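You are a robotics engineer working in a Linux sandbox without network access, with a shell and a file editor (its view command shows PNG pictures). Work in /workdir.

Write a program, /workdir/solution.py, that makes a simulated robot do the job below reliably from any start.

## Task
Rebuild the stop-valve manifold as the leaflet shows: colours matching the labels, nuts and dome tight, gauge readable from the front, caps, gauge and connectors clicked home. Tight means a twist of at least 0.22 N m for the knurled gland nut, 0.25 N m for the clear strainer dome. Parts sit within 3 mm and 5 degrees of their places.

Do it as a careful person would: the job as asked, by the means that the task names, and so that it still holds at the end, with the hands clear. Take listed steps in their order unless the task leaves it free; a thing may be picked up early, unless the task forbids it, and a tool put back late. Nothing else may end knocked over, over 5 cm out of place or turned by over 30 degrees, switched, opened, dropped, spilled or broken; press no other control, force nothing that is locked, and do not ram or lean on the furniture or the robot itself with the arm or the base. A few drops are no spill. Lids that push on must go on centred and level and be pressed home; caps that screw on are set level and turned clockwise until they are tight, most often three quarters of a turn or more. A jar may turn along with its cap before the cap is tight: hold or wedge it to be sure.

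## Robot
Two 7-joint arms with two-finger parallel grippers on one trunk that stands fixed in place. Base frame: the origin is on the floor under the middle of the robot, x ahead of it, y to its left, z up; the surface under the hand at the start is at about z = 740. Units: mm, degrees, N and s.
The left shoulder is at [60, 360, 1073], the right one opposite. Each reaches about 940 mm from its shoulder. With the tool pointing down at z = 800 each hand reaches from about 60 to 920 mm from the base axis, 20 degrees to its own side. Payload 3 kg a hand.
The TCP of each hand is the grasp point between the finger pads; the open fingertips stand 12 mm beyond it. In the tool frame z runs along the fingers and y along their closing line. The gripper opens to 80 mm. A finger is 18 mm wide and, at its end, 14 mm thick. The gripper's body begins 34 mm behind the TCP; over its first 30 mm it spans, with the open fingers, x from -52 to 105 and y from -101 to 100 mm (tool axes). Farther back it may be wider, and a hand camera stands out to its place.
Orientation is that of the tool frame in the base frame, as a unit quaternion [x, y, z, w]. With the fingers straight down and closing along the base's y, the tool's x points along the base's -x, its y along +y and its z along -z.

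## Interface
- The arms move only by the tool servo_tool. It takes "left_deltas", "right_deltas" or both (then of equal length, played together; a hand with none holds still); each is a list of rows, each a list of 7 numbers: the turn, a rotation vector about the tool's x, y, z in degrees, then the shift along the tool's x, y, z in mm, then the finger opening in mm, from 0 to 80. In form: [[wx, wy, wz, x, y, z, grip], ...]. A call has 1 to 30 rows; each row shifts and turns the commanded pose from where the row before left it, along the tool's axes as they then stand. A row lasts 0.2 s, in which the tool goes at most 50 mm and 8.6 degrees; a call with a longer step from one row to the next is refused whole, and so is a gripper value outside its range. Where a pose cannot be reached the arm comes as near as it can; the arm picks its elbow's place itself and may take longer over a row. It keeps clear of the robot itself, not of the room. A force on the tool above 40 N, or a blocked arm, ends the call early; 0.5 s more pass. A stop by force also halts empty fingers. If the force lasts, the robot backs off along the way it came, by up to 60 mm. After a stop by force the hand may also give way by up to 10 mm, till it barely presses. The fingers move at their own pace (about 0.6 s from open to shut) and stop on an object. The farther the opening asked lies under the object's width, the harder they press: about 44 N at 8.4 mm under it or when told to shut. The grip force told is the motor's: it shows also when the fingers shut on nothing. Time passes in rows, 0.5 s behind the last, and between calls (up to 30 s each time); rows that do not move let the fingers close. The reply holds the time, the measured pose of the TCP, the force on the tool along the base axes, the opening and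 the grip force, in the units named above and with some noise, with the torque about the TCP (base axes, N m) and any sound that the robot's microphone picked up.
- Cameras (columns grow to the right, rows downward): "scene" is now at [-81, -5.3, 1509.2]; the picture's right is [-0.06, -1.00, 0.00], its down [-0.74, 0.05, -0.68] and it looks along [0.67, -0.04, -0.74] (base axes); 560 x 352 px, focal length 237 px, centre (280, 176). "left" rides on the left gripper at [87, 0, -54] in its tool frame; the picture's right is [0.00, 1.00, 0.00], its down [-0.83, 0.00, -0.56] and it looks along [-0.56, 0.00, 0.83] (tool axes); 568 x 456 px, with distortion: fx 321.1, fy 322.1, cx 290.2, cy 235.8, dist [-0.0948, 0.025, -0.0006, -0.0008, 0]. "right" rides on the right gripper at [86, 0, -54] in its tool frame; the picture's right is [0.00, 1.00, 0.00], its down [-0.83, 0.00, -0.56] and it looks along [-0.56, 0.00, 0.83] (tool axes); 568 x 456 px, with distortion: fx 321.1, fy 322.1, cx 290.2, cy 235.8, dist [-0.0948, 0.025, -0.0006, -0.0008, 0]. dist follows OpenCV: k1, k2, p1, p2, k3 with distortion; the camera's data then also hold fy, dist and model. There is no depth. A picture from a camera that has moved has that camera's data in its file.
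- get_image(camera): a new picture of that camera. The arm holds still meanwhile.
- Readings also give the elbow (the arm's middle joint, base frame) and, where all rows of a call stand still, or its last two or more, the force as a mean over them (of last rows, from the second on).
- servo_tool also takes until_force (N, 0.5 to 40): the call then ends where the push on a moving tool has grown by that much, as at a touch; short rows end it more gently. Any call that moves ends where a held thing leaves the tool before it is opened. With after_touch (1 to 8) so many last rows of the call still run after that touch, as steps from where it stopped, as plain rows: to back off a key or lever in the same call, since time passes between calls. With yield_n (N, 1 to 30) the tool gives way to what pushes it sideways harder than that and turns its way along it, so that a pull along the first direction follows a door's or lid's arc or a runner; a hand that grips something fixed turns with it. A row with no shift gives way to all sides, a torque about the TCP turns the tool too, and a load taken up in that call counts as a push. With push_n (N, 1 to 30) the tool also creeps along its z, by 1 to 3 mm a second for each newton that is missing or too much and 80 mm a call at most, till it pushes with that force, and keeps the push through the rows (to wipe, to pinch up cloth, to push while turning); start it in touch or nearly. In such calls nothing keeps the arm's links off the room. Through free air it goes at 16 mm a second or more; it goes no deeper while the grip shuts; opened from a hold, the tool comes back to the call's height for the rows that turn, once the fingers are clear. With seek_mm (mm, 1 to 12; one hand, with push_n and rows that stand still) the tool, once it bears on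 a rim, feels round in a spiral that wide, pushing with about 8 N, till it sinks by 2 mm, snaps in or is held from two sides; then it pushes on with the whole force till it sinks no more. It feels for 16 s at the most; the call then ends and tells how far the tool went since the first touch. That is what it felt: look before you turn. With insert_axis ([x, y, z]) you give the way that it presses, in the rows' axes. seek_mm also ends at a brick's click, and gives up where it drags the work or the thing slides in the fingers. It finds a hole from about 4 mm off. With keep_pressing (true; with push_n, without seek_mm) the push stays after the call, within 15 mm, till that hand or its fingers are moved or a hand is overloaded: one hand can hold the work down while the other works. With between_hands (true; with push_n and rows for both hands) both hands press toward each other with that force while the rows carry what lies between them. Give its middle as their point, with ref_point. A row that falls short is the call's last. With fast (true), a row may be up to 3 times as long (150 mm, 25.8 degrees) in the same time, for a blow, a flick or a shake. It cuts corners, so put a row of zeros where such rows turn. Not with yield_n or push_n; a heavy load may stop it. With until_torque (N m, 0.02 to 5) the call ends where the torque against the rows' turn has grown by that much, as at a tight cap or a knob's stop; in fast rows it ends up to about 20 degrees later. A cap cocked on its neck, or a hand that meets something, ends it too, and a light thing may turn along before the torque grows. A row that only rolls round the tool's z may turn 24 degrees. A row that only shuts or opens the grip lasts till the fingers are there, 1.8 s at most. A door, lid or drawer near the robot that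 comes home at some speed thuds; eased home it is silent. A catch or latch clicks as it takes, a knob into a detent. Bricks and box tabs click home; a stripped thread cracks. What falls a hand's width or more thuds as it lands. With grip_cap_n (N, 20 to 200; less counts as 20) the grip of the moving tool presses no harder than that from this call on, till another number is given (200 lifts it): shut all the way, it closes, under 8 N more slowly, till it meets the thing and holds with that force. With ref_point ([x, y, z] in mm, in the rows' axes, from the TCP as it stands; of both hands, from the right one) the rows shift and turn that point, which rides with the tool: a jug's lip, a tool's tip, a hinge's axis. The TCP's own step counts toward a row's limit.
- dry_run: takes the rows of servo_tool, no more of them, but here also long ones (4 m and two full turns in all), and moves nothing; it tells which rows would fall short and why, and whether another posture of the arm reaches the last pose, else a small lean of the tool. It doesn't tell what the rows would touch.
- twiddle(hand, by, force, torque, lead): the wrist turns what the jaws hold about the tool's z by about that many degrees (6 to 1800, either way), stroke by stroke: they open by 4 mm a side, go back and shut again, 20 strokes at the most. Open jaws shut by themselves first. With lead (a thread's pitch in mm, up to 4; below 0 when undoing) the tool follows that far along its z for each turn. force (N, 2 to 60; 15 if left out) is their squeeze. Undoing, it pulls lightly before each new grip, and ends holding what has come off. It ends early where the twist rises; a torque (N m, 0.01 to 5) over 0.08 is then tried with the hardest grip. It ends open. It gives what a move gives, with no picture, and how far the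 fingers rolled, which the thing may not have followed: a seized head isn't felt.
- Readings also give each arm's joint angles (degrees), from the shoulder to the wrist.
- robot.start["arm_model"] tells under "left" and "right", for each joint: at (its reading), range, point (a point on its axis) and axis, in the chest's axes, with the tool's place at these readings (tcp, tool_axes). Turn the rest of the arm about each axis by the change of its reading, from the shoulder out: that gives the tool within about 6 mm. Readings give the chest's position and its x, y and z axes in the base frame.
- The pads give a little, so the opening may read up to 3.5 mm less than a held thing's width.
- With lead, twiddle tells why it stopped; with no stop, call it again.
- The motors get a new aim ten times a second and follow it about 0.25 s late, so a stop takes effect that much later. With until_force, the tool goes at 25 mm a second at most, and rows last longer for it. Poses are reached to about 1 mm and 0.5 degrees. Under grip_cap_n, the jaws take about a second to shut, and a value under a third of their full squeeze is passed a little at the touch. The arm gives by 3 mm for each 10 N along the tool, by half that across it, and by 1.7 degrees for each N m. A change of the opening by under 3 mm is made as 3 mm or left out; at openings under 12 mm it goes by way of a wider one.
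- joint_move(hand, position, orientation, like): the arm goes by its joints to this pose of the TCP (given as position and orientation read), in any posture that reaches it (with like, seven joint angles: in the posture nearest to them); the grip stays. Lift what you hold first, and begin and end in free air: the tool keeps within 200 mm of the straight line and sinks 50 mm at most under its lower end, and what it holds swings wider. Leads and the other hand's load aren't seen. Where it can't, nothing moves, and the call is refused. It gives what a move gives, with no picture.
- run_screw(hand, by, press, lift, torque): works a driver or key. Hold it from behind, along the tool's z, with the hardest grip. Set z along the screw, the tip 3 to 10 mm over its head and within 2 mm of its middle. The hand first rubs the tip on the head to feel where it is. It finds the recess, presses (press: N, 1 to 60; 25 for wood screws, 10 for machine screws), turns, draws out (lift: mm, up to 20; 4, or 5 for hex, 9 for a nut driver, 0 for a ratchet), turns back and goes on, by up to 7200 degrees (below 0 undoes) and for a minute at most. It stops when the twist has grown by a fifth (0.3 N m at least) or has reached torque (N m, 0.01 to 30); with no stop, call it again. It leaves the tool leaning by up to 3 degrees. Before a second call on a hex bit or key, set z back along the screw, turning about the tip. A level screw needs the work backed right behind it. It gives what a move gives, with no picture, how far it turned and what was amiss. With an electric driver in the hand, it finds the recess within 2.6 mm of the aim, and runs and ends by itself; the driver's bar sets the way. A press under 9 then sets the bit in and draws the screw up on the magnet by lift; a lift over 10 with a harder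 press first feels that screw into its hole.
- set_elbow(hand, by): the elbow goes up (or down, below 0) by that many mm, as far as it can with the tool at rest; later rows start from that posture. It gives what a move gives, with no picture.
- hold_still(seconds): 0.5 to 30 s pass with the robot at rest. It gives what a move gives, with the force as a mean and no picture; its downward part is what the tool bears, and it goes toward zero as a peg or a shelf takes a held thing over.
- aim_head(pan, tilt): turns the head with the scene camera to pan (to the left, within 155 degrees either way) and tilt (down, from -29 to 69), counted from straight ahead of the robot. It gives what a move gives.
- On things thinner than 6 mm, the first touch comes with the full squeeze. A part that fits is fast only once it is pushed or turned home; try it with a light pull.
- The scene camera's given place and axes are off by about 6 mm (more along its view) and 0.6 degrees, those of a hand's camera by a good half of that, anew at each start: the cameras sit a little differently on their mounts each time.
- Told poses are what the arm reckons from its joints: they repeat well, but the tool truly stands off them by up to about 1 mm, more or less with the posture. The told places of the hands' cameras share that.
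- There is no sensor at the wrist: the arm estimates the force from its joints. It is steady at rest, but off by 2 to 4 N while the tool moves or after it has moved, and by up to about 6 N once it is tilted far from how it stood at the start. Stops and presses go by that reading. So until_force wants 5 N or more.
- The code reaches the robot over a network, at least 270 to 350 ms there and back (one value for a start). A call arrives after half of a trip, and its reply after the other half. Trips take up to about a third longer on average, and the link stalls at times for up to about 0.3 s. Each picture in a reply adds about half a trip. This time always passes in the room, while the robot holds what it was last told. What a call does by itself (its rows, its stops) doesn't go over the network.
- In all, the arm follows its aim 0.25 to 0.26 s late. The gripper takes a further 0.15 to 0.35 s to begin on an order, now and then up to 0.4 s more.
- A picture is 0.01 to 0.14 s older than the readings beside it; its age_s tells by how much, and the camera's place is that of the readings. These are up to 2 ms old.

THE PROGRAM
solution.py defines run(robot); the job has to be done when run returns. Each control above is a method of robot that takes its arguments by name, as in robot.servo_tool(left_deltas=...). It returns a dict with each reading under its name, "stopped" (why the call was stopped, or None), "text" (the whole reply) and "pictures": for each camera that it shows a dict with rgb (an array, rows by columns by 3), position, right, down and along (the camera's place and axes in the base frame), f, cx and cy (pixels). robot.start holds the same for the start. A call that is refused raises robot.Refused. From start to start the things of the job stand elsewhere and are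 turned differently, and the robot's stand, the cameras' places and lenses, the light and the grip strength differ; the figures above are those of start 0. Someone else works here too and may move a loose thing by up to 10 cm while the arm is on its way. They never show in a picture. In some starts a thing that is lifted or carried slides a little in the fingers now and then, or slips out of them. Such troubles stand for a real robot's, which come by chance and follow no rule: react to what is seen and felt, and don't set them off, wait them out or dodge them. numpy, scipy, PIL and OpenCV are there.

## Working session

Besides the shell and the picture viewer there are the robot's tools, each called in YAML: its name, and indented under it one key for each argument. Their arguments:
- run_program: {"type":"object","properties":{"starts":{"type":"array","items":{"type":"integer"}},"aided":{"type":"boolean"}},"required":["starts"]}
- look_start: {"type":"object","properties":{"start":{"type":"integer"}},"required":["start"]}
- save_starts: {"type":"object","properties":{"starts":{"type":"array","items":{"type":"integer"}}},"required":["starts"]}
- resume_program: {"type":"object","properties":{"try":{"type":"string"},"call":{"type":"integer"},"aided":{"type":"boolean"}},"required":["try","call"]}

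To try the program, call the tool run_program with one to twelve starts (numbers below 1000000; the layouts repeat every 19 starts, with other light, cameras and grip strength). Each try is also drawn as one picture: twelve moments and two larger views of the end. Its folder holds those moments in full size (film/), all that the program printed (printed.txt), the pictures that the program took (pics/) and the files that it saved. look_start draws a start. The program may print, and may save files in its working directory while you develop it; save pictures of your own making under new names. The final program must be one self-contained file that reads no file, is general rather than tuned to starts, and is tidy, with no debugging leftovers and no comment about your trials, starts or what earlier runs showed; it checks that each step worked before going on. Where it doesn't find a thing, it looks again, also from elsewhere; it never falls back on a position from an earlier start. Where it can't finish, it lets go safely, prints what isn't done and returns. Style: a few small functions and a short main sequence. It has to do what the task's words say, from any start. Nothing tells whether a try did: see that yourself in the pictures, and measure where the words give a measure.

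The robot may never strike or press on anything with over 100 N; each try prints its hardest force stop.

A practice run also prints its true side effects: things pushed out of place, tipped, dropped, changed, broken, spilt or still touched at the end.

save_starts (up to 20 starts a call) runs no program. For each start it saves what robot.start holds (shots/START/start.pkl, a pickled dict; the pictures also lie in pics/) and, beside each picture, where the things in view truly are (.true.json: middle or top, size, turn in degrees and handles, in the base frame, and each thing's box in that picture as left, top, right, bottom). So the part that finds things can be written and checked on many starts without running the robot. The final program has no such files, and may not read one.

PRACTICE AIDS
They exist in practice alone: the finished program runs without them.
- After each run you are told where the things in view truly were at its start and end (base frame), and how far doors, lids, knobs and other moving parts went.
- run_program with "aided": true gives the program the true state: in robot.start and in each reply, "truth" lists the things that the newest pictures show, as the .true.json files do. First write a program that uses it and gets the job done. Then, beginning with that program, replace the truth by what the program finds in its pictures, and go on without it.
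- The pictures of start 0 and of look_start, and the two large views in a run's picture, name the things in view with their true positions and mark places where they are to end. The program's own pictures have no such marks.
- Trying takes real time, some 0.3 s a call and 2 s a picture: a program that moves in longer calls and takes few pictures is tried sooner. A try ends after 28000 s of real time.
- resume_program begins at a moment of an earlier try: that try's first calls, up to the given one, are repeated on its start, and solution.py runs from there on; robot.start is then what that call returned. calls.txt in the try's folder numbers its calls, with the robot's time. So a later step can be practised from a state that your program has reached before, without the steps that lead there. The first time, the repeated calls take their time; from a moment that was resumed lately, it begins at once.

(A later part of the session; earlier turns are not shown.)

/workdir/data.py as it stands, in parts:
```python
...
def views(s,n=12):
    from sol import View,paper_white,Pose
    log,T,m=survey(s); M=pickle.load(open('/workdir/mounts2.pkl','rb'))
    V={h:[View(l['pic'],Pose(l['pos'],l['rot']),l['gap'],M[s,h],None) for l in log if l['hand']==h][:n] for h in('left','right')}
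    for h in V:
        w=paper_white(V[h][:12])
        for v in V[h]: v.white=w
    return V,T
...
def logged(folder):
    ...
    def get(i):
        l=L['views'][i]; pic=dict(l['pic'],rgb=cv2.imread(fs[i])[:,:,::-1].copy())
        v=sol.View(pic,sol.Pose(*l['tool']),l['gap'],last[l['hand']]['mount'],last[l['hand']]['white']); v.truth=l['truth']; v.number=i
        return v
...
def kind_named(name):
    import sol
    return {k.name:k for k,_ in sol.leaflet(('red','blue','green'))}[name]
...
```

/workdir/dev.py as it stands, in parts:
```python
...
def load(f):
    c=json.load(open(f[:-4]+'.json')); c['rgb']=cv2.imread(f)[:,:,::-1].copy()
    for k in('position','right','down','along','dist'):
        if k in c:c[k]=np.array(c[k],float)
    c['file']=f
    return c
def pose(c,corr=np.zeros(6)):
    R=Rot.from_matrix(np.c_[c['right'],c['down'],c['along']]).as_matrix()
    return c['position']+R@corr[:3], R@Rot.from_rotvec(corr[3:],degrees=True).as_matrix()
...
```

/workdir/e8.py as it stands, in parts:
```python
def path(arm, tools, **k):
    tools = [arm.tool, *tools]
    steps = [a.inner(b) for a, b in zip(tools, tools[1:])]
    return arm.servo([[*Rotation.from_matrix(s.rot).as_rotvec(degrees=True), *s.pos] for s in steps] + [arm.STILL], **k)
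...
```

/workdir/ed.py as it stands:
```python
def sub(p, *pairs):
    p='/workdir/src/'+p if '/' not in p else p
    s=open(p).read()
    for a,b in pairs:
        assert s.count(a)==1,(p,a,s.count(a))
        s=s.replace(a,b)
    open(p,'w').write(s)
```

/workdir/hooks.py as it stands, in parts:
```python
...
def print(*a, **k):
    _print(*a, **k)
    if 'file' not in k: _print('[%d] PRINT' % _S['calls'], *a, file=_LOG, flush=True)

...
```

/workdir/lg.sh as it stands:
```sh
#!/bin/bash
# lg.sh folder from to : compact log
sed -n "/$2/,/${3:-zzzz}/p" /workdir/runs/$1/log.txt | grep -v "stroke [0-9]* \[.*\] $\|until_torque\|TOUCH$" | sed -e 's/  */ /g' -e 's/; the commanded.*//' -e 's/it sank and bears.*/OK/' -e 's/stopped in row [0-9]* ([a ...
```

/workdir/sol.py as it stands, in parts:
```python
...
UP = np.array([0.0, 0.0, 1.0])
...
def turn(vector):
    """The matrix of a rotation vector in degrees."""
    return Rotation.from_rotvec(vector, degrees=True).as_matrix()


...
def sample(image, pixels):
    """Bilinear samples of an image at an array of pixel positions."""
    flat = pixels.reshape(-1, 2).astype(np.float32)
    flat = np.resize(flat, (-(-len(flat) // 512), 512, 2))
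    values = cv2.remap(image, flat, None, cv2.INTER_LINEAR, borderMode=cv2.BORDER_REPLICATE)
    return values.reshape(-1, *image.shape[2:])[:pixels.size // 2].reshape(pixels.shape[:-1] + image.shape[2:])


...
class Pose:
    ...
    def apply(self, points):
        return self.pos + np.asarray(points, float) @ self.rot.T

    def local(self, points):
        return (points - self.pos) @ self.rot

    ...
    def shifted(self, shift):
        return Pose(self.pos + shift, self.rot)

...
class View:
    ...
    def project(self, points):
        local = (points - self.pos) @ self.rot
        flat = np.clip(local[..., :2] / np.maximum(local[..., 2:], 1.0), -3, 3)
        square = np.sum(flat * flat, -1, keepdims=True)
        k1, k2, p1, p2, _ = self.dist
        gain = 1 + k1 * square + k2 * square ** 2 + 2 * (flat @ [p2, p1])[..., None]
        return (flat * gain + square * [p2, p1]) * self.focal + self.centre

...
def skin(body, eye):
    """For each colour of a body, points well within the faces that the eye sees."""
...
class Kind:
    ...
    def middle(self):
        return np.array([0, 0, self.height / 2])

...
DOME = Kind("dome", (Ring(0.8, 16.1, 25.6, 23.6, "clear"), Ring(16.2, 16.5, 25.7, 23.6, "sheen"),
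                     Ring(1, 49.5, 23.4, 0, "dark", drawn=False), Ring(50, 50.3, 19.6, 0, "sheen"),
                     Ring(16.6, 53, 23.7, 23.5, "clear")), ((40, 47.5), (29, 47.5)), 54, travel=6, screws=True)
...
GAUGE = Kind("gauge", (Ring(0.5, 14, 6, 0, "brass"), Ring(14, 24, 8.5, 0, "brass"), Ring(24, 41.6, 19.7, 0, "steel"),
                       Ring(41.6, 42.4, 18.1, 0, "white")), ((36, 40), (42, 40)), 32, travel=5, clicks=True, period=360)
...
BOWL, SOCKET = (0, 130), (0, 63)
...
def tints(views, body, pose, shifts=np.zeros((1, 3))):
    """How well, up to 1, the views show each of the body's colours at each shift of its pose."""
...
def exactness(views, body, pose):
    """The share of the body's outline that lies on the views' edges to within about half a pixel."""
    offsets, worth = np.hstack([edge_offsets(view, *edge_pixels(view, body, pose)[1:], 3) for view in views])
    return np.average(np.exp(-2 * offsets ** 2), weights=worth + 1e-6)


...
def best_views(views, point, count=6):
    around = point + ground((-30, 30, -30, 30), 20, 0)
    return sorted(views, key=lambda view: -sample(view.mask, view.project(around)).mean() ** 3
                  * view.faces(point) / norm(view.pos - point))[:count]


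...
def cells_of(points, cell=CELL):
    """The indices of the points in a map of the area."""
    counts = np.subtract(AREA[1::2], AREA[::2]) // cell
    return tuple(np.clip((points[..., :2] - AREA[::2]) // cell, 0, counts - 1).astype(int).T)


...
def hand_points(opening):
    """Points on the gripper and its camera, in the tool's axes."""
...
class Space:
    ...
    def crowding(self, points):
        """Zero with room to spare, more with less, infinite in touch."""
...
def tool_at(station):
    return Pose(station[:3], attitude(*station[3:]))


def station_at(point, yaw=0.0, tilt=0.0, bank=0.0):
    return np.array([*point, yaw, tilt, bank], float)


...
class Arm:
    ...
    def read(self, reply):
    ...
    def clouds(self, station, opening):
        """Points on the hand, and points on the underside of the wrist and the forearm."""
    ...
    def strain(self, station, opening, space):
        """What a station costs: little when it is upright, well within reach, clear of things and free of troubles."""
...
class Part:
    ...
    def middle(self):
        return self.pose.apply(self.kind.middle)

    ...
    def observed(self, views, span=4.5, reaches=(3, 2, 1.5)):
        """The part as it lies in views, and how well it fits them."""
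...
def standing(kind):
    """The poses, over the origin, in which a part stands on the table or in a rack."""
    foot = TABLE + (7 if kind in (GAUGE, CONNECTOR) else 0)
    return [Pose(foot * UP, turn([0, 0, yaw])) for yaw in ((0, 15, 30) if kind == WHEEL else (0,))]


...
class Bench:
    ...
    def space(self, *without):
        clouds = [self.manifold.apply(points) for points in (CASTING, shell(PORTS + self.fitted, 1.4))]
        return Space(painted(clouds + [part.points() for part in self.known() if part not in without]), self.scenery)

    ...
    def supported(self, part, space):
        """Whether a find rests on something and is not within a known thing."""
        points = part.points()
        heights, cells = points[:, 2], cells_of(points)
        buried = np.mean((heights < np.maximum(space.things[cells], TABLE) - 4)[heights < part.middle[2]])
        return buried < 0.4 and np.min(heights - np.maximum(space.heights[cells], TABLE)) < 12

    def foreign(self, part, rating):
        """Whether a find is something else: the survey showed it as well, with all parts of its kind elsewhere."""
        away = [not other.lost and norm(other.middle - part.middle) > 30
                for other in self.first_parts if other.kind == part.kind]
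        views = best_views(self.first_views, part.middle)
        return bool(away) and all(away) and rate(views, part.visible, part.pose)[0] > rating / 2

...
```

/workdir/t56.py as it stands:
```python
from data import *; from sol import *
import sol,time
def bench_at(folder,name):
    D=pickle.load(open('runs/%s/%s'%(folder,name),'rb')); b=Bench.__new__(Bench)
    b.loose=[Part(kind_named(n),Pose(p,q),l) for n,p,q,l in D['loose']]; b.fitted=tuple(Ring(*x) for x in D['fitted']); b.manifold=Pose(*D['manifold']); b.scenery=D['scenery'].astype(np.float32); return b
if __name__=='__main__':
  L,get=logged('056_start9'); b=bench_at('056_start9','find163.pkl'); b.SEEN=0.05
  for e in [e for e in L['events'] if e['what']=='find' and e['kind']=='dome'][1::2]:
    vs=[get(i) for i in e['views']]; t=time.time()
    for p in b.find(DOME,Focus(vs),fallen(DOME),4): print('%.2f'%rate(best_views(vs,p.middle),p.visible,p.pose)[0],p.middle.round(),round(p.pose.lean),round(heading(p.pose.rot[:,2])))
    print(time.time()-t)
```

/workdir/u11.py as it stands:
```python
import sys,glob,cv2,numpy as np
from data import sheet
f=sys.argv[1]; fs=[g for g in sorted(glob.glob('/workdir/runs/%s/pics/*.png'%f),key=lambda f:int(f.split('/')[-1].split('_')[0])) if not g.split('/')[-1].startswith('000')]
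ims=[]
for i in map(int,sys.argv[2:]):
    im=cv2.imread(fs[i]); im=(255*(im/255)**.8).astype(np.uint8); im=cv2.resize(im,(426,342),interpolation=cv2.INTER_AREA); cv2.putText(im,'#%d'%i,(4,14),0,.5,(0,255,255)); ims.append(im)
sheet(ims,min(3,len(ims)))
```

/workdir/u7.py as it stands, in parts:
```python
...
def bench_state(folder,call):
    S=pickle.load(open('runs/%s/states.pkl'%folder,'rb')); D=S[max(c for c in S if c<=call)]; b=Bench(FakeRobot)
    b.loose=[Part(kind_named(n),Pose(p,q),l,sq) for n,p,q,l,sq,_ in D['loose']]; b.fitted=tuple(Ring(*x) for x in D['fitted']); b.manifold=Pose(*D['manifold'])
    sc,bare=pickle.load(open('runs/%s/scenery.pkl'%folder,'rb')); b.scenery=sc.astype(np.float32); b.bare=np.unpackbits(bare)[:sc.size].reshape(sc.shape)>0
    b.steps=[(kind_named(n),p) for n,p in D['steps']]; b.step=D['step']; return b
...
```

View /workdir/pics/m1.png

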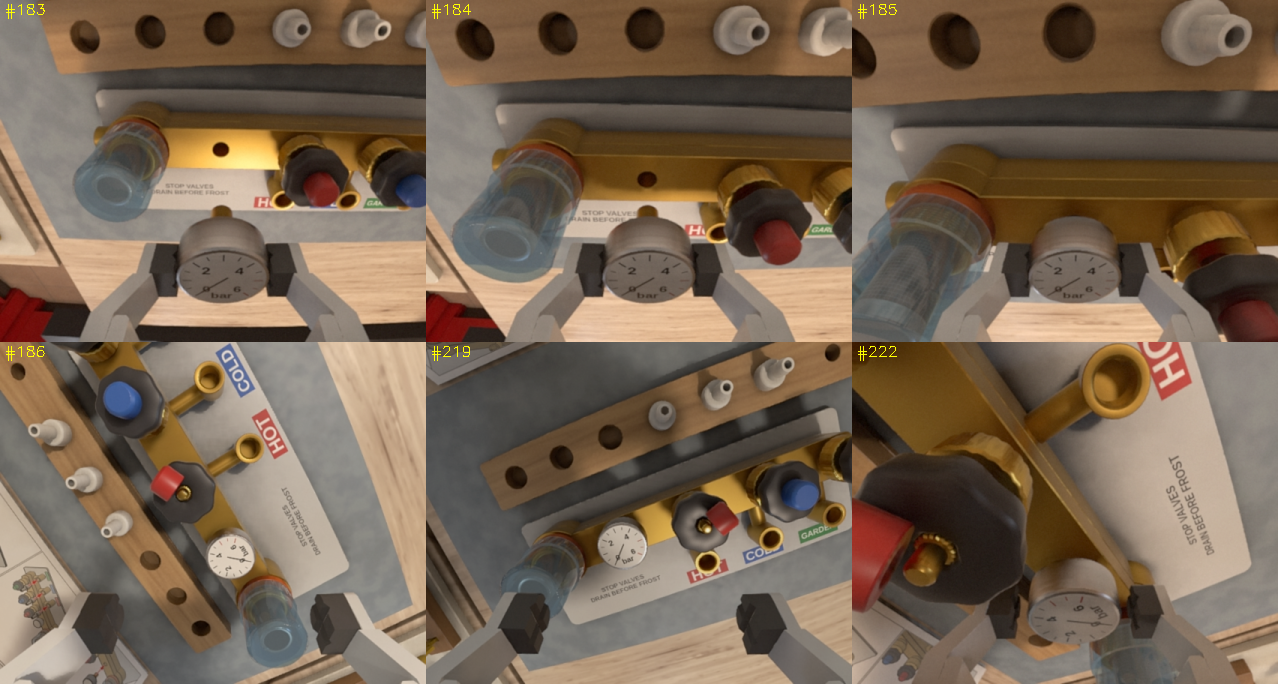

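```bash
cd /workdir; cat src/e_room.py; sed -n 1,168p src/b_view.py
```

```text
# ---------------------------------------------------------------- room to move

def cells_of(points, cell=CELL):
    """The indices of the points in a map of the area."""
    counts = np.subtract(AREA[1::2], AREA[::2]) // cell
    return tuple(np.clip((points[..., :2] - AREA[::2]) // cell, 0, counts - 1).astype(int).T)


def disc(radius):
    return cv2.getStructuringElement(cv2.MORPH_ELLIPSE, (2 * int(np.ceil(radius / CELL)) + 1,) * 2)


def stereo_points(first, second):
    """What two views taken side by side both see, matched in their pictures of the table's plane."""
    a, b = sorted((first, second), key=lambda view: view.pos[1])
    step = 1.5
    grid = ground((a.pos[0] - 10, a.pos[0] + 900, a.pos[1] - 700, a.pos[1] + 520), step, TABLE)
    pixels = a.project(grid), b.project(grid)
    matcher = cv2.StereoSGBM_create(-8, 112, 5, P1=600, P2=3600, disp12MaxDiff=1, uniquenessRatio=8,
                                    speckleWindowSize=80, speckleRange=1, mode=cv2.STEREO_SGBM_MODE_SGBM_3WAY)
    shift = matcher.compute(sample(a.rgb, pixels[0]), sample(b.rgb, pixels[1])) / 16
    columns = np.clip(np.arange(shift.shape[1]) - np.round(shift).astype(int), 0, shift.shape[1] - 1)
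    good = (shift > -8) & (sample(a.mask, pixels[0]) * np.take_along_axis(sample(b.mask, pixels[1]), columns, 1) > 0.99)
    share = shift[good] * step / (shift[good] * step + b.pos[1] - a.pos[1])
    return grid[good] + share[:, None] * (a.pos - grid[good])


def relief(views):
    """The height of everything in the area; zero where it was not seen."""
    maps = []
    for first, second in zip(views, views[1:]):
        if abs(first.pos[0] - second.pos[0]) < 10 and 40 < abs(first.pos[1] - second.pos[1]) < 100:
            points = stereo_points(first, second)
            maps.append(np.zeros(ground(AREA, 2 * CELL, 0).shape[:2], np.float32))
            np.maximum.at(maps[-1], cells_of(points, 2 * CELL), points[:, 2])
    maps = np.sort(maps, 0)[::-1]
    heights = np.take_along_axis(maps, np.maximum(1, ((maps > 0).sum(0) - 1) // 2)[None], 0)[0]
    return cv2.resize(cv2.medianBlur(heights, 3), None, fx=2, fy=2, interpolation=cv2.INTER_NEAREST)


def mosaic(views, points):
    """How white the views show points, up to about 1."""
    total = 1e-9
    for view in views:
        weight = view.faces(points) * (300 / norm(points - view.pos, axis=-1)) ** 4
        total = total + sample(view.masked, view.project(points)) * weight[..., None] / [*view.white, 255]
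    return total[..., :3].min(-1) / total[..., 3]


def leaflets(views, nearest):
    """The height map of the leaflets that lean back behind the work: white paper that is sharp on a leaning plane."""
    slope, feet = np.tan(np.radians(30)), nearest + np.arange(0, 81, 3)
    rise, y, _ = np.moveaxis(ground((30, 140, *AREA[2:]), CELL, 0), -1, 0)
    greys = [mosaic(views, np.dstack([foot + slope * rise, y, TABLE + rise])) for foot in feet]
    white = ndimage.grey_closing(np.percentile(greys, 75, axis=1), (1, 11))
    paper = white > np.percentile(white, [10, 60]).mean()
    sharp = ndimage.uniform_filter1d(np.square(np.diff(greys, axis=1)).sum(1), 31)
    best = ndimage.median_filter(filled(sharp.argmax(0), ndimage.binary_erosion(paper.all(0), iterations=8)), 31)
    heights = np.minimum(ground(AREA, CELL, 0)[..., 0] - feet[best], 290 * slope) / slope
    return np.float32((TABLE + heights) * (heights > 0) * paper[best, np.arange(len(best))])


def filled(values, known):
    """The values, each unknown one replaced by the nearest that is known."""
    return values[tuple(ndimage.distance_transform_edt(~known, return_distances=False, return_indices=True))]


def painted(clouds):
    """The height map of clouds of points."""
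    heights = np.zeros(ground(AREA, CELL, 0).shape[:2], np.float32)
    for points in clouds:
        np.maximum.at(heights, cells_of(points), points[:, 2])
    return heights


@cache
def hand_points(opening):
    """Points on the gripper and its camera, in the tool's axes."""
    finger = np.concatenate([box((-9, 0, -5.5), (9, 14, 11.5), 4), box((-9, 8, -14), (9, 20, -7), 4),
                             box((-9, 14, -34), (9, 26, -17), 4)]) + (0, opening / 2, 0)
    return np.concatenate([finger, finger * (1, -1, 1), box((-21, -102, -115), (21, 102, -34), 7),
                           box((-52, -14, -82), (-27, 14, -45), 7), box((74, -14, -83), (110, 14, -50), 7),
                           box((21, -14, -115), (95, 14, -70), 9)])


class Space:
    """Tells how near points come to the measured things and to the scenery, whose heights tend to read high."""
    COSTS = {14: 0, 8: 0.5, 4: 1.5, 2: 4, 0: 7}

    def __init__(self, things, scenery):
        self.things, self.heights = things, np.maximum(things, scenery)
        self.solid, self.core = cv2.dilate(things, disc(2)), cv2.erode(scenery, disc(2))
        self.maps = {margin: cv2.dilate(self.heights, disc(margin)) + margin for margin in self.COSTS}

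    def overlap(self, points, floor=TABLE):
        """How far the points have to rise to be just clear of the measured things and a floor."""
        return np.max(np.maximum(self.solid[cells_of(points)], floor) + 1.5 - points[:, 2])

    def crowding(self, points):
        """Zero with room to spare, more with less, infinite in touch."""
        if self.overlap(points) > 0:
            return np.inf
        cells, heights = cells_of(points), points[:, 2]
        for margin, cost in self.COSTS.items():
            depth = np.max(self.maps[margin][cells] - heights)
            if depth < 0:
                return cost
        if depth > 15:
            depth = 6 + max(0, np.max(self.core[cells] - heights))
        return 8 + depth if depth < 21 else np.inf

    def hides(self, point, eye):
        ray = np.linspace(point, eye, 30)[4:]
        return np.any(self.heights[cells_of(ray)] > ray[:, 2])

    def shortfall(self, points):
        """How far the points have to rise to have room to spare, also over a part that stands where none is known."""
        return np.max(np.maximum(self.maps[14][cells_of(points)], TABLE + 66) - points[:, 2])

# ---------------------------------------------------------------- cameras

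def tones_of(balanced):
    """Brightness and two colour differences of a picture that is balanced against white paper."""
    mix = np.float32([[0.25, 0.3, 0.15], [1, -1, 0], [0.4, 0.5, -0.9]])
    return cv2.GaussianBlur(cv2.transform(balanced, mix), (0, 0), 0.8)


def edges_of(tones, mask):
    """Edge strength, up to 1, along the doubled angle of the edge's normal."""
    across, down = (cv2.Sobel(tones, -1, *order, scale=1 / 8) for order in ((1, 0), (0, 1)))
    xx, yy, xy = (np.einsum("ijk,ijk->ij", a, b) for a, b in ((across, across), (down, down), (across, down)))
    gain = mask / (xx + yy + (0.004 + 0.025 * tones[..., 0]) ** 2)
    return cv2.merge([(xx - yy) * gain, 2 * xy * gain])


def shades_of(balanced):
    red, green, blue = cv2.split(cv2.GaussianBlur(balanced, (0, 0), 1.0) + 0.04)
    return np.log(cv2.merge([red / green, blue / green, (red + green + blue) / 3]))


def likeness(shades, colour):
    """How much shades look like a colour, from 0 to 1."""
    means, spreads = np.float32(COLOURS[colour]).reshape(2, 3)
    return np.exp(np.square(shades - means) @ (-0.5 / spreads ** 2))


class View:
    """A hand camera's picture with the tool's pose; the mount (shift, turn) corrects the camera's seat."""

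    def __init__(self, picture, tool, gap, mount, white, hidden=()):
        self.picture, self.rgb, self.tool, self.gap = picture, picture["rgb"], tool, gap
        self.white, self.hidden = white, hidden
        self.focal = np.array([picture["f"], picture["fy"]])
        self.centre = np.array([picture["cx"], picture["cy"]])
        self.dist = np.asarray(picture["dist"], float)
        self.seat(mount)

    def seat(self, mount):
        self.mount = mount
        self.pos = self.tool.apply(MOUNT_PLACE + mount[:3])
        self.rot = self.tool.rot @ MOUNT_TURN @ turn(mount[3:])

    def without(self, *clouds):
        """The same view afresh, with what the clouds of points enclose masked out."""
        return View(self.picture, self.tool, self.gap, self.mount, self.white, clouds)

    def project(self, points):
        local = (points - self.pos) @ self.rot
        flat = np.clip(local[..., :2] / np.maximum(local[..., 2:], 1.0), -3, 3)
        square = np.sum(flat * flat, -1, keepdims=True)
        k1, k2, p1, p2, _ = self.dist
        gain = 1 + k1 * square + k2 * square ** 2 + 2 * (flat @ [p2, p1])[..., None]
        return (flat * gain + square * [p2, p1]) * self.focal + self.centre

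    def shifted_pixels(self, points, shifts):
        """The pixels of a small cloud of points at each of some shifts."""
        middle = points.mean(0)
        return self.project(points) + (self.project(middle + shifts) - self.project(middle))[:, None]

    def faces(self, points):
        return unit(points - self.pos) @ self.rot[:, 2] > 0.6

    def bearings(self, pixels):
        """Unit rays through pixels, in the camera's axes."""
        flat = cv2.undistortPoints(((pixels - self.centre) / self.focal)[:, None], np.eye(3), self.dist)[:, 0]
        return unit(np.c_[flat, np.ones(len(flat))])

    @cached_property
    def tones(self):
        return tones_of(np.float32(self.rgb / self.white))

    @cached_property
    def edges(self):
        return edges_of(self.tones, self.mask)

    @cached_property
    def shades(self):
        return shades_of(np.float32(self.rgb / self.white))

    @cached_property
    def masked(self):
        return np.uint8(np.dstack([self.rgb * self.mask[..., None], 255 * self.mask]))

    @cached_property
    def mask(self):
        """Where the picture shows the room and not the fingers."""
        mask = np.zeros(self.rgb.shape[:2], np.float32)
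        mask[3:-3, 3:-3] = 1
        sections = [(11, 0, 14), (-6, 0, 15), (-6, 8, 15), (-23, 15, 27), (-24, 13, 28), (-36, 13, 28)]
        corners = np.array([[(x, self.gap / 2 + y, z) for y in span for x in (-10, 10)] for z, *span in sections])
        fingers = [self.tool.apply(np.concatenate(pair) * (1, side, 1))
                   for side in (1, -1) for pair in zip(corners, corners[1:])]
        for points in (*fingers, *self.hidden):
            cv2.fillConvexPoly(mask, cv2.convexHull(self.project(points).astype(np.int32)), 0)
        return cv2.erode(mask, np.ones((5, 5)))


def match_views(views):
    """Feature matches between all pairs of views, as (view indices, view indices, rays, rays)."""
    sift = cv2.SIFT_create(1200, contrastThreshold=0.015, enable_precise_upscale=True)
    found = [sift.detectAndCompute(cv2.cvtColor(v.rgb, cv2.COLOR_RGB2GRAY), v.mask.astype(np.uint8))
             for v in views]
    rays = [v.bearings(np.array([p.pt for p in points])) for v, (points, _) in zip(views, found)]
    matches = []
    for i, j in itertools.combinations(range(len(views)), 2):
        good = [a for a, b in cv2.BFMatcher().knnMatch(found[i][1], found[j][1], k=2) if a.distance < 0.7 * b.distance]
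        matches += [(i, j, rays[i][m.queryIdx], rays[j][m.trainIdx]) for m in good[:80] if len(good) > 12]
    return [np.array(column) for column in zip(*matches)]


def pad_shift(views, mount):
    """The camera's shift on its mount, from the edges of the open finger pads in the mean picture."""
    view = views[0]
    grey = cv2.GaussianBlur(np.sqrt(np.mean([v.rgb for v in views], (0, 3)), dtype=np.float32), (0, 0), 0.7)
    lines = [((9, 49.3, -3.5), (9, 49.3, 8), (0, 1, 0)), ((6, 48.55, -5.5), (-7, 48.55, -5.5), (0, 1, 0)),
             ((-9, 48, -5.44), (-9, 43, -5.44), (0, 0, -1)), ((9, 43, 9.27), (9, 48, 9.27), (0, 0, 1))]
    lines = np.concatenate([lines, np.multiply(lines, [1, -1, 1])]) @ view.tool.rot.T
    ends = view.tool.pos + lines[:, :2]

    def pixels(shift):
        view.seat(np.r_[shift, mount[3:]])
        return view.project(np.linspace(ends[:, 0], ends[:, 1], 8))

    shift = np.zeros(3)
    for reach in (32, 14, 6, 3):
        spots = pixels(shift)
        normal = unit(spots[-1] - spots[0])[:, ::-1] * [1, -1]
        normal *= np.sign(np.sum(normal * (view.project(ends[:, 0] + lines[:, 2]) - spots[0]), 1, keepdims=True))
        steps = np.arange(-reach, reach + 0.1, 0.25)
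        profile = sample(grey, spots[:, :, None] + normal[:, None] * steps[:, None]).mean(0)
        rise = np.gradient(profile, axis=1)
        weight = np.maximum(rise - 0.6 * rise.max(1, keepdims=True), 1e-9)
        goal = spots + normal * (weight @ steps / weight.sum(1))[:, None]
        shift = least_squares(lambda s: np.sum((pixels(s) - goal) * normal, -1).ravel(), shift, loss="soft_l1").x
    return shift


def calibrate(views):
    """The mount of the camera that took the views: its turn from their parallax, its shift from the fingers."""
    first, second, rays, other_rays = match_views(views)

    def misses(mount):
        for view in views:
            view.seat(mount)
        pos, rot = np.array([v.pos for v in views]), np.array([v.rot for v in views])
        a, b = np.einsum("nij,nj->ni", rot[first], rays), np.einsum("nij,nj->ni", rot[second], other_rays)
        base = unit(pos[second] - pos[first])
        spread = np.hypot(norm(np.cross(base, a), axis=1), norm(np.cross(base, b), axis=1))
        return views[0].focal[0] * np.sum(np.cross(a, b) * base, 1) / spread

    mount = np.zeros(6)
    for scale in (2.0, 0.3):
        mount[:3] = pad_shift(views, mount)
        mount[3:] = least_squares(lambda t: misses(np.r_[mount[:3], t]), mount[3:], loss="cauchy", f_scale=scale).x
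    mount[:3] = pad_shift(views, mount)
    for view in views:
        view.seat(mount)
    return mount


def paper_white(views):
    """The colour of the bright, plain things in the views."""
    pixels = np.concatenate([view.rgb[::4, ::4][view.mask[::4, ::4] > 0] for view in views])
    low, high = np.percentile(pixels.min(1), [90, 98])
    return pixels[(pixels.min(1) >= low) & (pixels.min(1) <= high)].mean(0)
```

```bash
cd /workdir; cat > u18.py <<'E'
from u7 import *
b=bench_state('078_start406',724); arm=b.arms[1]; sp=b.space()
seat=b.seat(GAUGE,SOCKET)
for yaw in range(180,80,-10):
    st=station_at(seat.pos+39*UP,yaw); hp=tool_at(st).apply(hand_points(51)); d=sp.heights[cells_of(hp)]-hp[:,2]
    print(yaw,'strain %.1f'%arm.strain(st,51,sp),'crowd',[round(float(sp.crowding(x)),1) for x in arm.clouds(st,51)],'depth %.1f'%d.max())
E
python3 u18.py; grep -h "PLAN gauge" runs/07[56]*/log.txt | cut -c1-110; grep -h -A12 "PLAN gauge" runs/07[56]*/log.txt | grep "sink 28" | cut -c1-80
```

```text
180 strain inf crowd [inf, 0.0] depth 29.0
170 strain inf crowd [inf, 0.0] depth 29.0
160 strain inf crowd [inf, 0.0] depth 25.5
150 strain inf crowd [inf, 0.0] depth 0.4
140 strain inf crowd [inf, 0.0] depth 2.0
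130 strain 2.3 crowd [1.5, 0.0] depth -13.5
120 strain 1.3 crowd [0.5, 0.0] depth -9.0
110 strain 1.2 crowd [0.5, 0.0] depth -9.0
100 strain 1.1 crowd [0.5, 0.0] depth -9.0
90 strain 1.1 crowd [0.5, 0.0] depth -9.0
[531] PLAN gauge (0, 63) [ 732.4 -190.5  747.1] lean 0 right yaw 135 tilt 5 h 36 c6  t=1108 cpu 1s J3 [8, 38]
[492] PLAN gauge (0, 63) [788.6 -94.  747.5] lean 0 right yaw 105 tilt 15 h 36 c10  t=969 cpu 2s J3 [-8, 29]
[519] PLAN gauge (0, 63) [490.4 110.6 740. ] lean 0 left yaw -105 tilt 0 h 36 c2  t=1026 cpu 1s J3 [-28, 26]
[650] PLAN gauge (0, 63) [ 743.5 -110.3  747.2] lean 0 right yaw -45 tilt 0 h 36 c7  t=1214 cpu 1s J3 [56, 31]
[518] PLAN gauge (0, 63) [ 788.  -257.4  747.2] lean 0 right yaw -60 tilt 0 h 42 c5  t=1056 cpu 1s J3 [-9, -15
[487] PLAN gauge (0, 63) [ 748.2 -217.4  745.3] lean 0 right yaw 120 tilt 0 h 36 c4  t=990 cpu 1s J3 [-7, 45]
[501] PLAN gauge (0, 63) [ 787.5 -267.5  746. ] lean 0 right yaw 120 tilt 0 h 36 c4  t=1034 cpu 1s J3 [15, -6]
[471] PLAN gauge (0, 63) [ 734.4 -256.2  746.2] lean 0 right yaw 120 tilt 0 h 42 c6  t=978 cpu 1s J3 [-4, 15]
[503] PLAN gauge (0, 63) [ 748.6 -166.9  746.1] lean 0 right yaw -45 tilt 5 h 36 c8  t=1070 cpu 2s J3 [34, 44]
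[508] PLAN gauge (0, 63) [ 748.5 -217.7  746.2] lean 0 right yaw 105 tilt 0 h 36 c6  t=1037 cpu 1s J3 [16, -13
[488] PLAN gauge (0, 63) [ 740.4 -235.1  746.4] lean 0 right yaw 105 tilt 0 h 42 c5  t=953 cpu 1s J3 [0, 46]
[510] PLAN gauge (0, 63) [ 798.5 -217.5  745.4] lean 0 right yaw -45 tilt 5 h 36 c10  t=1070 cpu 3s J3 [-9, -2
[464] PLAN gauge (0, 63) [748.6 -16.7 746.2] lean 0 left yaw -60 tilt 0 h 36 c3  t=955 cpu 1s J3 [-11, 5]
[552]   sink 28 short 0.3 side [-0.5  0.6] yaw 134 tilt 5.1
[540]   sink 28 short -0.2 side [-0.2 -0.7] yaw -61 tilt 0.1
[670]   sink 28 short 0.5 side [-0.3 -0.2] yaw -48 tilt -0.3
[538]   sink 28 short 0.2 side [ 0.5 -0.3] yaw -58 tilt -0.1
[509]   sink 28 short -2.0 side [-0.4  0.2] yaw 120 tilt -0.3
[524]   sink 28 short -0.6 side [-0.1  0.2] yaw 120 tilt -0.2
[493]   sink 28 short -3.3 side [-0.3  0.8] yaw 121 tilt -0.6
[525]   sink 28 short -0.8 side [ 0.6 -0.4] yaw -46 tilt 5.2
[528]   sink 28 short -0.2 side [-0.5  0.3] yaw 105 tilt 0.2
[509]   sink 28 short -3.3 side [-0.5  1. ] yaw 105 tilt 0.2
[531]   sink 28 short 0.3 side [0.1 0.3] yaw -46 tilt 5.7
[484]   sink 28 short 0.5 side [-0.1  0.2] yaw -60 tilt 0.2
```

```bash
cd /workdir; python3 - <<'E'
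from ed import sub
sub('b_view.py',
('''class View:
''','''def recent(method):
    """A property that is remembered for the last few views only, as pictures are large."""
    return property(lru_cache(12)(method))


class View:
'''),
('@cached_property\n    def tones','@recent\n    def tones'),('@cached_property\n    def edges','@recent\n    def edges'),('@cached_property\n    def shades','@recent\n    def shades'))
E
python3 build.py; python3 u19.py; echo ---401;  W=150 ./lg.sh 078_start401 "PLAN dome" "PLAN connector" | grep -v "untwist\|truth \[\]" | head -90
```

```text
start [102, 102] cpu 1
survey [427, 486] cpu 53
find [524, 591] cpu 69
find [513, 591] cpu 86
find [569, 591] cpu 104
gc [568, 591] cpu 104
---401
[473] PLAN dome (0, 130) [853.5 196.1 740. ] lean 0 left yaw 0 tilt 10 h 40 c11 STAGE t=998 cpu 3s J3 [-10, 19]
[477] seen #113 [854.8 197. 740. ] lean 0 spin 0 rate 0.56 last 0.56 err [-1.2 0. -0.5]
[479] seen #114 [854.9 197. 740. ] lean 0 spin 0 rate 0.60 last 0.60 err [-1.1 0. -0.5]
[481] seen #115 [854.7 197. 740. ] lean 0 spin 0 rate 0.56 last 0.44 err [-1.3 0. -0.5]
[482] held [ 7. 0. 41.5] [-10.4 0. ] gap 46.4 J [10, 68, 4, 57, -8, 46, 16]
[488] SET DOWN [451. 10.5 766.5] lean 0 lost False [450.1 10.7 837.7 -29.9 10.4 0.1]
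[488] PLAN dome (0, 130) [451. 10.5 740. ] lean 0 right yaw 45 tilt 0 h 40 c1 t=1038 cpu 1s J3 [12, -10]
[492] seen #116 [452.2 9.2 740. ] lean 0 spin -30 rate 0.32 last 0.32 err [ 0.2 -0.8 -0.5]
[494] seen #117 [452.2 9.2 740. ] lean 0 spin -30 rate 0.16 last 0.00 err [33.2 45.2 -0.5]
[494] PRINT dome: it is not where it was seen
[494] SEARCH dome [452.2 9.2 766.5]
[506] cands 0.21 [418. -35. 766.] L0; 0.12 [422. -33. 767.] L79; 0.11 [500. 77. 766.] L95; 0.11 [500. 62. 766.] L95; 0.11 [500. 32. 766.] L94;
[563] cands 0.24 [418. -36. 766.] L0; 0.19 [1041. 222. 768.] L75; 0.16 [ 987. -351. 812.] L90; 0.15 [425. -32. 766.] L89; 0.15 [424. -31. 767.] L79;
[563] NOT FOUND [452.2 9.2 766.5] lean 0 #146
[563] PLAN none 0
[563] PRINT dome: none is seen where a hand can take it
[563] SEARCH dome [452.2 9.2 766.5]
[579] cands 0.20 [419. -35. 766.] L0; 0.13 [500. 77. 766.] L95; 0.13 [500. 43. 766.] L95; 0.13 [500. 72. 766.] L95; 0.13 [500. 31. 766.] L95;
[634] cands 0.24 [418. -36. 766.] L0; 0.19 [1041. 222. 768.] L74; 0.17 [1044. 228. 766.] L18; 0.17 [ 987. -352. 812.] L91; 0.14 [425. -32. 766.] L90;
[634] NOT FOUND [452.2 9.2 766.5] lean 0 #175
[634] PLAN none 0
[634] PRINT dome: none is seen where a hand can take it
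[634] SEARCH dome [452.2 9.2 766.5]
[649] cands 0.21 [419. -35. 766.] L0; 0.13 [500. 12. 766.] L95; 0.13 [500. 11. 766.] L94; 0.12 [500. 31. 766.] L95; 0.12 [500. 74. 766.] L94;
[705] cands 0.24 [418. -37. 766.] L3; 0.20 [1015. 212. 789.] L76; 0.20 [ 987. -352. 812.] L91; 0.19 [ 987. -352. 812.] L92; 0.19 [1041. 222. 768.] L75
[705] NOT FOUND [452.2 9.2 766.5] lean 0 #204
[705] PLAN none 0
[705] PRINT dome: none is seen where a hand can take it
[705] SEARCH dome [452.2 9.2 766.5]
[718] cands 0.21 [418. -35. 766.] L0; 0.12 [500. 87. 766.] L95; 0.11 [425. -40. 767.] L81; 0.11 [500. 61. 766.] L95; 0.11 [417. -33. 767.] L83;
[774] cands 0.25 [416. -36. 766.] L5; 0.20 [985. 161. 812.] L90; 0.18 [ 988. -352. 812.] L91; 0.17 [1040. 223. 768.] L76; 0.16 [424. -32. 766.] L89;
[774] NOT FOUND [452.2 9.2 766.5] lean 0 #233
[774] PLAN none 0
[774] PRINT dome: none is seen where a hand can take it
[774] SEARCH dome [452.2 9.2 766.5]
[788] cands 0.20 [418. -35. 766.] L0; 0.15 [500. 76. 766.] L95; 0.15 [500. 75. 766.] L94; 0.15 [ 514. -145. 767.] L81; 0.14 [500. 34. 766.] L95;
[844] cands 0.24 [417. -36. 766.] L3; 0.19 [ 987. -351. 812.] L91; 0.18 [1040. 223. 768.] L76; 0.15 [1033. 224. 788.] L86; 0.14 [1017. -352. 787.] L91
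[844] NOT FOUND [452.2 9.2 766.5] lean 0 #262
[844] PLAN none 0
[844] PRINT dome: none is seen where a hand can take it
[844] SEARCH dome [452.2 9.2 766.5]
[860] cands 0.22 [418. -35. 766.] L0; 0.16 [ 515. -146. 767.] L79; 0.13 [500. 43. 766.] L95; 0.13 [500. 71. 766.] L95; 0.13 [500. 71. 766.] L95;
[916] cands 0.24 [418. -37. 766.] L3; 0.21 [986. 161. 812.] L90; 0.17 [1040. 223. 768.] L75; 0.17 [1034. 226. 787.] L90; 0.16 [ 987. -352. 812.] L91;
[916] NOT FOUND [452.2 9.2 766.5] lean 0 #291
[916] PLAN none 0
[916] PRINT dome: none is seen where a hand can take it
[916] PRINT Not done: dome
[916] PLAN gauge (0, 63) [ 736.9 -229.8 746.4] lean 0 right yaw 105 tilt 0 h 42 c4 t=1936 cpu 1s J3 [48, 51]
[920] seen #292 [ 736. -229.6 746.4] lean 0 spin 0 rate 0.42 last 0.42 
[922] seen #293 [ 736.2 -229.2 745.8] lean 0 spin 0 rate 0.52 last 0.53 err [ 0.2 0.8 -1. ]
[924] seen #294 [ 736.2 -229.5 746.4] lean 0 spin 0 rate 0.56 last 0.52 err [ 0.2 0.5 -0.4]
[925] held [ 0.6 0. 43.7] [0.3 0. ] gap 38.6 J [-133, -59, 136, 89, 48, 53, -119]
[929] {} [ 736.2 -228.9 908.7] F [1.4 0.8 1.6] gap 48.7 heard: thud
[929] PRINT LET GO gauge [ 736.1 -229. 908.7 105.1 4.3 -8.4]
[930] PRINT gauge: it slipped out of the fingers
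[930] SEARCH gauge [ 732.8 -228.8 886.4]
[946] cands 0.62 [ 812. -218. 759.] L180; 0.30 [ 811. -218. 756.] L0; 0.30 [ 821. -215. 752.] L51; 0.27 [ 822. -220. 749.] L51; 0.21 [ 881. -182. 772.
[946] FOUND [ 811.7 -217.9 759.4] lean 180 err [-0.3 0.1 -1.6] #299
[946] truth [([812.0, -218.0, 761.0], 180)]
[946] PLAN gauge (0, 63) [ 811.7 -217.9 780.6] lean 180 right yaw 0 tilt 20 h 36 c53 STAGE t=2037 cpu 5s J3 [48, 117]
[950] seen #300 [ 812.7 -218.3 780.6] lean 180 spin 180 rate 0.50 last 0.50 err [ 0.7 -0.3 -1.6]
[952] seen #301 [ 811.9 -218.2 781.8] lean 180 spin 180 rate 0.52 last 0.48 err [-0.1 -0.2 -0.4]
[954] seen #302 [ 811.8 -218.2 781.9] lean 180 spin 180 rate 0.44 last 0.21 err [-0.2 -0.2 -0.3]
[955] held [ -9.8 0. -23.8] [20. -0.] gap 38.9 J [-133, -72, 134, 80, 67, 34, -21]
[961] SET DOWN [450.4 70.5 763.5] lean 102 lost True [453.1 66. 818.6 120.1 -58. 0. ]
[961] SEARCH gauge [450.4 70.5 763.5]
[978] cands 0.34 [436. 83. 754.] L59; 0.22 [608. -60. 757.] L63; 0.19 [609. -61. 759.] L67; 0.17 [440. 70. 753.] L8; 0.16 [ 590. -119. 760.] L0;
[978] FOUND [435.9 83. 754.5] lean 59 err [-0.1 -0. -0.5] #307
[978] truth [([436.0, 83.0, 755.0], 60)]
[978] PLAN gauge (0, 63) [431.8 100.7 743.6] lean 59 right yaw 103 tilt 0 h 36 c13 STAGE t=2138 cpu 1s J3 [106, 46]
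[982] seen #308 [432.2 102. 744.3] lean 61 spin -71 rate 0.42 last 0.42 err [ 0.2 0.9 -0.3]
[984] seen #309 [432.7 101.3 744.1] lean 60 spin -72 rate 0.39 last 0.34 err [ 0.5 0.5 -0.2]
[986] seen #310 [433.1 100.9 744.7] lean 59 spin -72 rate 0.37 last 0.32 err [0.7 0. 0.5]
[987] held [-31. -0.3 20.5] [59.4 0.5] gap 38.9 J [-78, -56, 127, 115, 65, 47, -93]
[990] {} [394.4 -68. 804.3] F [-1.9 1.5 5.7] gap 38.9 : the force on the tool passed its limit at 40 N (the readings are from after the stop)
[990] PRINT gauge: the right arm stopped: : the force on the tool passed its limit at 40 N (the readings are from after the stop)
[996] SET DOWN [391. 10.2 761.2] lean 0 lost False [390.6 10.9 851.6 60.3 -59.5 -0.2]
[996] PLAN gauge (0, 63) [391. 10.2 740. ] lean 0 left yaw -75 tilt 0 h 36 c2 t=2193 cpu 1s J3 [46, 121]
[1000] seen #311 [389.5 11.5 740. ] lean 0 spin 86 rate 0.44 last 0.43 err [-0.5 0.5 0.2]
[1002] seen #312 [389.9 10.7 738.8] lean 0 spin 86 rate 0.49 last 0.43 err [-0.1 -0.3 -1. ]
[1004] seen #313 [389.9 11. 739.4] lean 0 spin 86 rate 0.47 last 0.43 err [-0.1 0. -0.4]
[1005] held [ 1.3 0. 38.5] [ 0. -0.] gap 38.9 J [-63, -55, 117, 132, 77, 49, -77]
[1010] inhand #315 r 0.37 
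[1010] port [651.6 1.1 740.2] moved [0.5 0.9 0.1] yaw -0.46 rate 0.44
[1013] sink 6 short 12.7 side [ 0.3 -0.1] yaw -161 tilt -0.0
[1015] {'push_n': 10, 'seek_mm': 4} [650. 1. 811.7] F [-3.8 -2.8 2.3] gap 38.9 went: [-0.6, 0.8, -11.6] | : OK
[1016] inhand #316 r 0.32 
[1018] sink 28 short -0.3 side [-0.2 -0.1] yaw -161 tilt 0.4
[1020] PLAN connector (-58, 0) [734.8 -65.2 747.5] lean 0 right yaw 165 tilt 0 h 41 c3 t=2244 cpu 2s J3 [125, 48]
```

```bash
cd /workdir; cat > u20.py <<'E'
from t56 import *
import sys
f=sys.argv[1]; L,get=logged(f)
for e in [e for e in L['events'] if e['what']=='find' and e['kind']==sys.argv[2]][:int(sys.argv[3])]:
    kind=kind_named(e['kind']); name='find%d.pkl'%(max(e['views'])+1)
    try: b=bench_at(f,name)
    except Exception: continue
    S=pickle.load(open('runs/%s/states.pkl'%f,'rb')); b.first_parts=[Part(kind_named(n),Pose(p,q),l) for n,p,q,l,*_ in S[min(S)]['loose']]; b.first_views=[get(i) for i in range(24)]
    vs=[get(i) for i in e['views']]; p=Part(kind,standing(kind)[0].shifted((float(sys.argv[4]),float(sys.argv[5]),0)),square=False); v=best_views(vs,p.middle); p,r=p.observed(v,6.5)
    print(e['views'][0],len(vs),p.middle.round(),'r %.2f'%r,'tints',tints(v,p.visible,p.pose).ravel().round(2),'supp',b.supported(p,b.space()),'foreign',b.foreign(p,r),'exact %.2f'%exactness(v,p.visible,p.pose))
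    for w in v[:6]:
        print('   ',w.number if hasattr(w,'number') else '',{c:np.median(sample(w.shades,w.project(p.pose.apply(s))),0).round(2).tolist() for c,s in skin(p.visible,p.pose.local(w.pos)).items()})
E
python3 u20.py 078_start401 dome 3 418 -36 | sed 's/0000[0-9]*//g; s/9999[0-9]*//g' | cut -c1-170; python3 u11.py 078_start401 116 117 118 119 120 121
```

```text
118 5 [418. -35. 767.] r 0.21 tints [0.03 0.42] supp True foreign False exact 0.37
    118 {'clear': [0.05, -0.07, -0.34], 'sheen': [-0.15, 0.07, -0.51]}
    119 {'clear': [0.05, -0.05, -0.27], 'sheen': [-0.14, 0.07, -0.43]}
    122 {'clear': [0.02, -0.05, -0.34], 'sheen': [-0.12, 0.05, -0.46]}
    120 {'clear': [0.01, -0.05, -0.46], 'sheen': [-0.15, 0.07, -0.5]}
    121 {'clear': [0.0, -0.02, -0.43], 'sheen': [-0.15, 0.09, -0.47]}
123 24 [418. -36. 767.] r 0.25 tints [0.06 0.46] supp True foreign False exact 0.34
    140 {'clear': [0.02, -0.03, -0.50], 'sheen': [-0.15, 0.1, -0.57]}
    139 {'clear': [0.02, -0.02, -0.52], 'sheen': [-0.14, 0.09, -0.6]}
    128 {'clear': [0.05, -0.07, -0.34], 'sheen': [-0.14, 0.07, -0.52]}
    138 {'clear': [0.00, -0.01, -0.46], 'sheen': [-0.15, 0.09, -0.51]}
    127 {'clear': [0.02, -0.03, -0.47], 'sheen': [-0.14, 0.07, -0.55]}
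    137 {'clear': [-0.0, -0.02, -0.54], 'sheen': [-0.17, 0.1, -0.57]}
147 5 [419. -35. 767.] r 0.20 tints [0.03 0.42] supp True foreign False exact 0.35
    147 {'clear': [0.05, -0.07, -0.31], 'sheen': [-0.15, 0.07, -0.54]}
    148 {'clear': [0.05, -0.05, -0.43], 'sheen': [-0.14, 0.07, -0.6]}
    151 {'clear': [0.02, -0.05, -0.34], 'sheen': [-0.12, 0.05, -0.43]}
    149 {'clear': [0.02, -0.05, -0.68], 'sheen': [-0.15, 0.09, -0.62]}
    150 {'clear': [0.02, -0.03, -0.58], 'sheen': [-0.15, 0.07, -0.57]}
```

View /workdir/pics/m1.png

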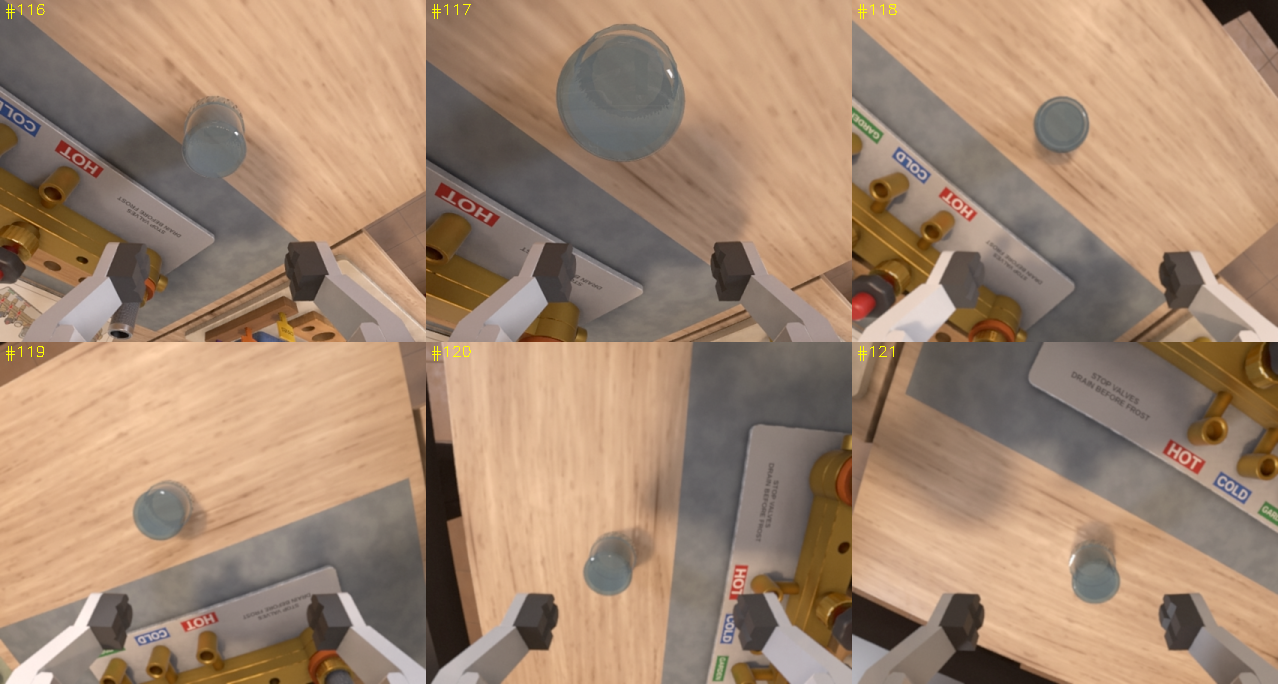

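```bash
cd /workdir; grep -n "_ev(" hooks.py | cut -c1-330; cat > u21.py <<'E'
from t56 import *
import sys,os
from multiprocessing import Pool
cv2.setNumThreads(1)
def one(f):
    try: L,get=logged(f)
    except Exception: return []
    out=[]
    for m in re.finditer(r'PLAN dome.*?(?=PLAN)',open('runs/%s/log.txt'%f).read(),re.S):
        for n,p,lean,spin,last in re.findall(r'seen #(\d+) \[([^\]]*)\] lean (\d+) spin (-?\d+) rate \S+ last (\S+)',m[0])[:1]:
            if float(last)<0.2: continue
            lean=int(lean); p=np.array(p.split(),float)
            if lean>10 and lean<170: continue
            part=Part(DOME,Pose(p,turn([0,lean,0]))); w=get(int(n))
            out.append((f,n,lean,p,float(last),{c:np.median(sample(w.shades,w.project(part.pose.apply(s))),0) for c,s in skin(part.visible,part.pose.local(w.pos)).items()}))
    return out
if __name__=='__main__':
    fs=[f[5:] for f in sorted(glob.glob('runs/0[67]*')) if os.path.exists(f+'/views.pkl')]
    with Pool(2) as p: R=sum(p.map(one,fs),[])
    for c in ('clear','sheen'):
        for name,sel in (('x<480',lambda r:r[3][0]<480),('x>480',lambda r:r[3][0]>=480)):
            A=np.array([r[5][c] for r in R if c in r[5] and sel(r)]); print(c,name,len(A)); print(np.percentile(A,[2,10,50,90,98],0).T.round(2))
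    print(np.percentile([r[4] for r in R],[0,10,50,90]))
E
python3 u21.py
```

```text
10:        _ev('observe', views, kind=s.kind.name, pose=(s.pose.pos, s.pose.rot))
16:    _ev('inhand', [view], kind=kind.name, pose=(held.pos, held.rot))
30:    _ev('inspect', views, kind=kind.name, port=port, fitted=[tuple(vars(g).values()) for g in bench.fitted], pose=(bench.manifold.pos, bench.manifold.rot))
41:        _ev('find', focus.views, kind=kind.name, area=focus.area); _pk.dump(dict(loose=[(p.kind.name, p.pose.pos, p.pose.rot, p.lost) for p in bench.loose], fitted=[tuple(vars(g).values()) for g in bench.fitted], manifold=(bench.manifold.pos, bench.manifold.rot), scenery=bench.scenery.astype(np.float16)), open('find%d.pkl' % 
clear x<480 9
[[-0.07 -0.06 -0.02  0.    0.01]
 [-0.03 -0.03  0.01  0.05  0.07]
 [-0.63 -0.61 -0.54 -0.42 -0.4 ]]
clear x>480 42
[[-0.2  -0.17 -0.14 -0.03 -0.  ]
 [-0.01  0.01  0.11  0.14  0.16]
 [-0.81 -0.76 -0.65 -0.51 -0.47]]
sheen x<480 9
[[-0.19 -0.19 -0.18 -0.16 -0.15]
 [ 0.1   0.1   0.11  0.14  0.15]
 [-0.64 -0.61 -0.57 -0.48 -0.44]]
sheen x>480 37
[[-0.27 -0.25 -0.2  -0.15 -0.11]
 [ 0.09  0.1   0.14  0.18  0.2 ]
 [-0.76 -0.74 -0.54 -0.33 -0.23]]
[0.23 0.28 0.34 0.6 ]
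```

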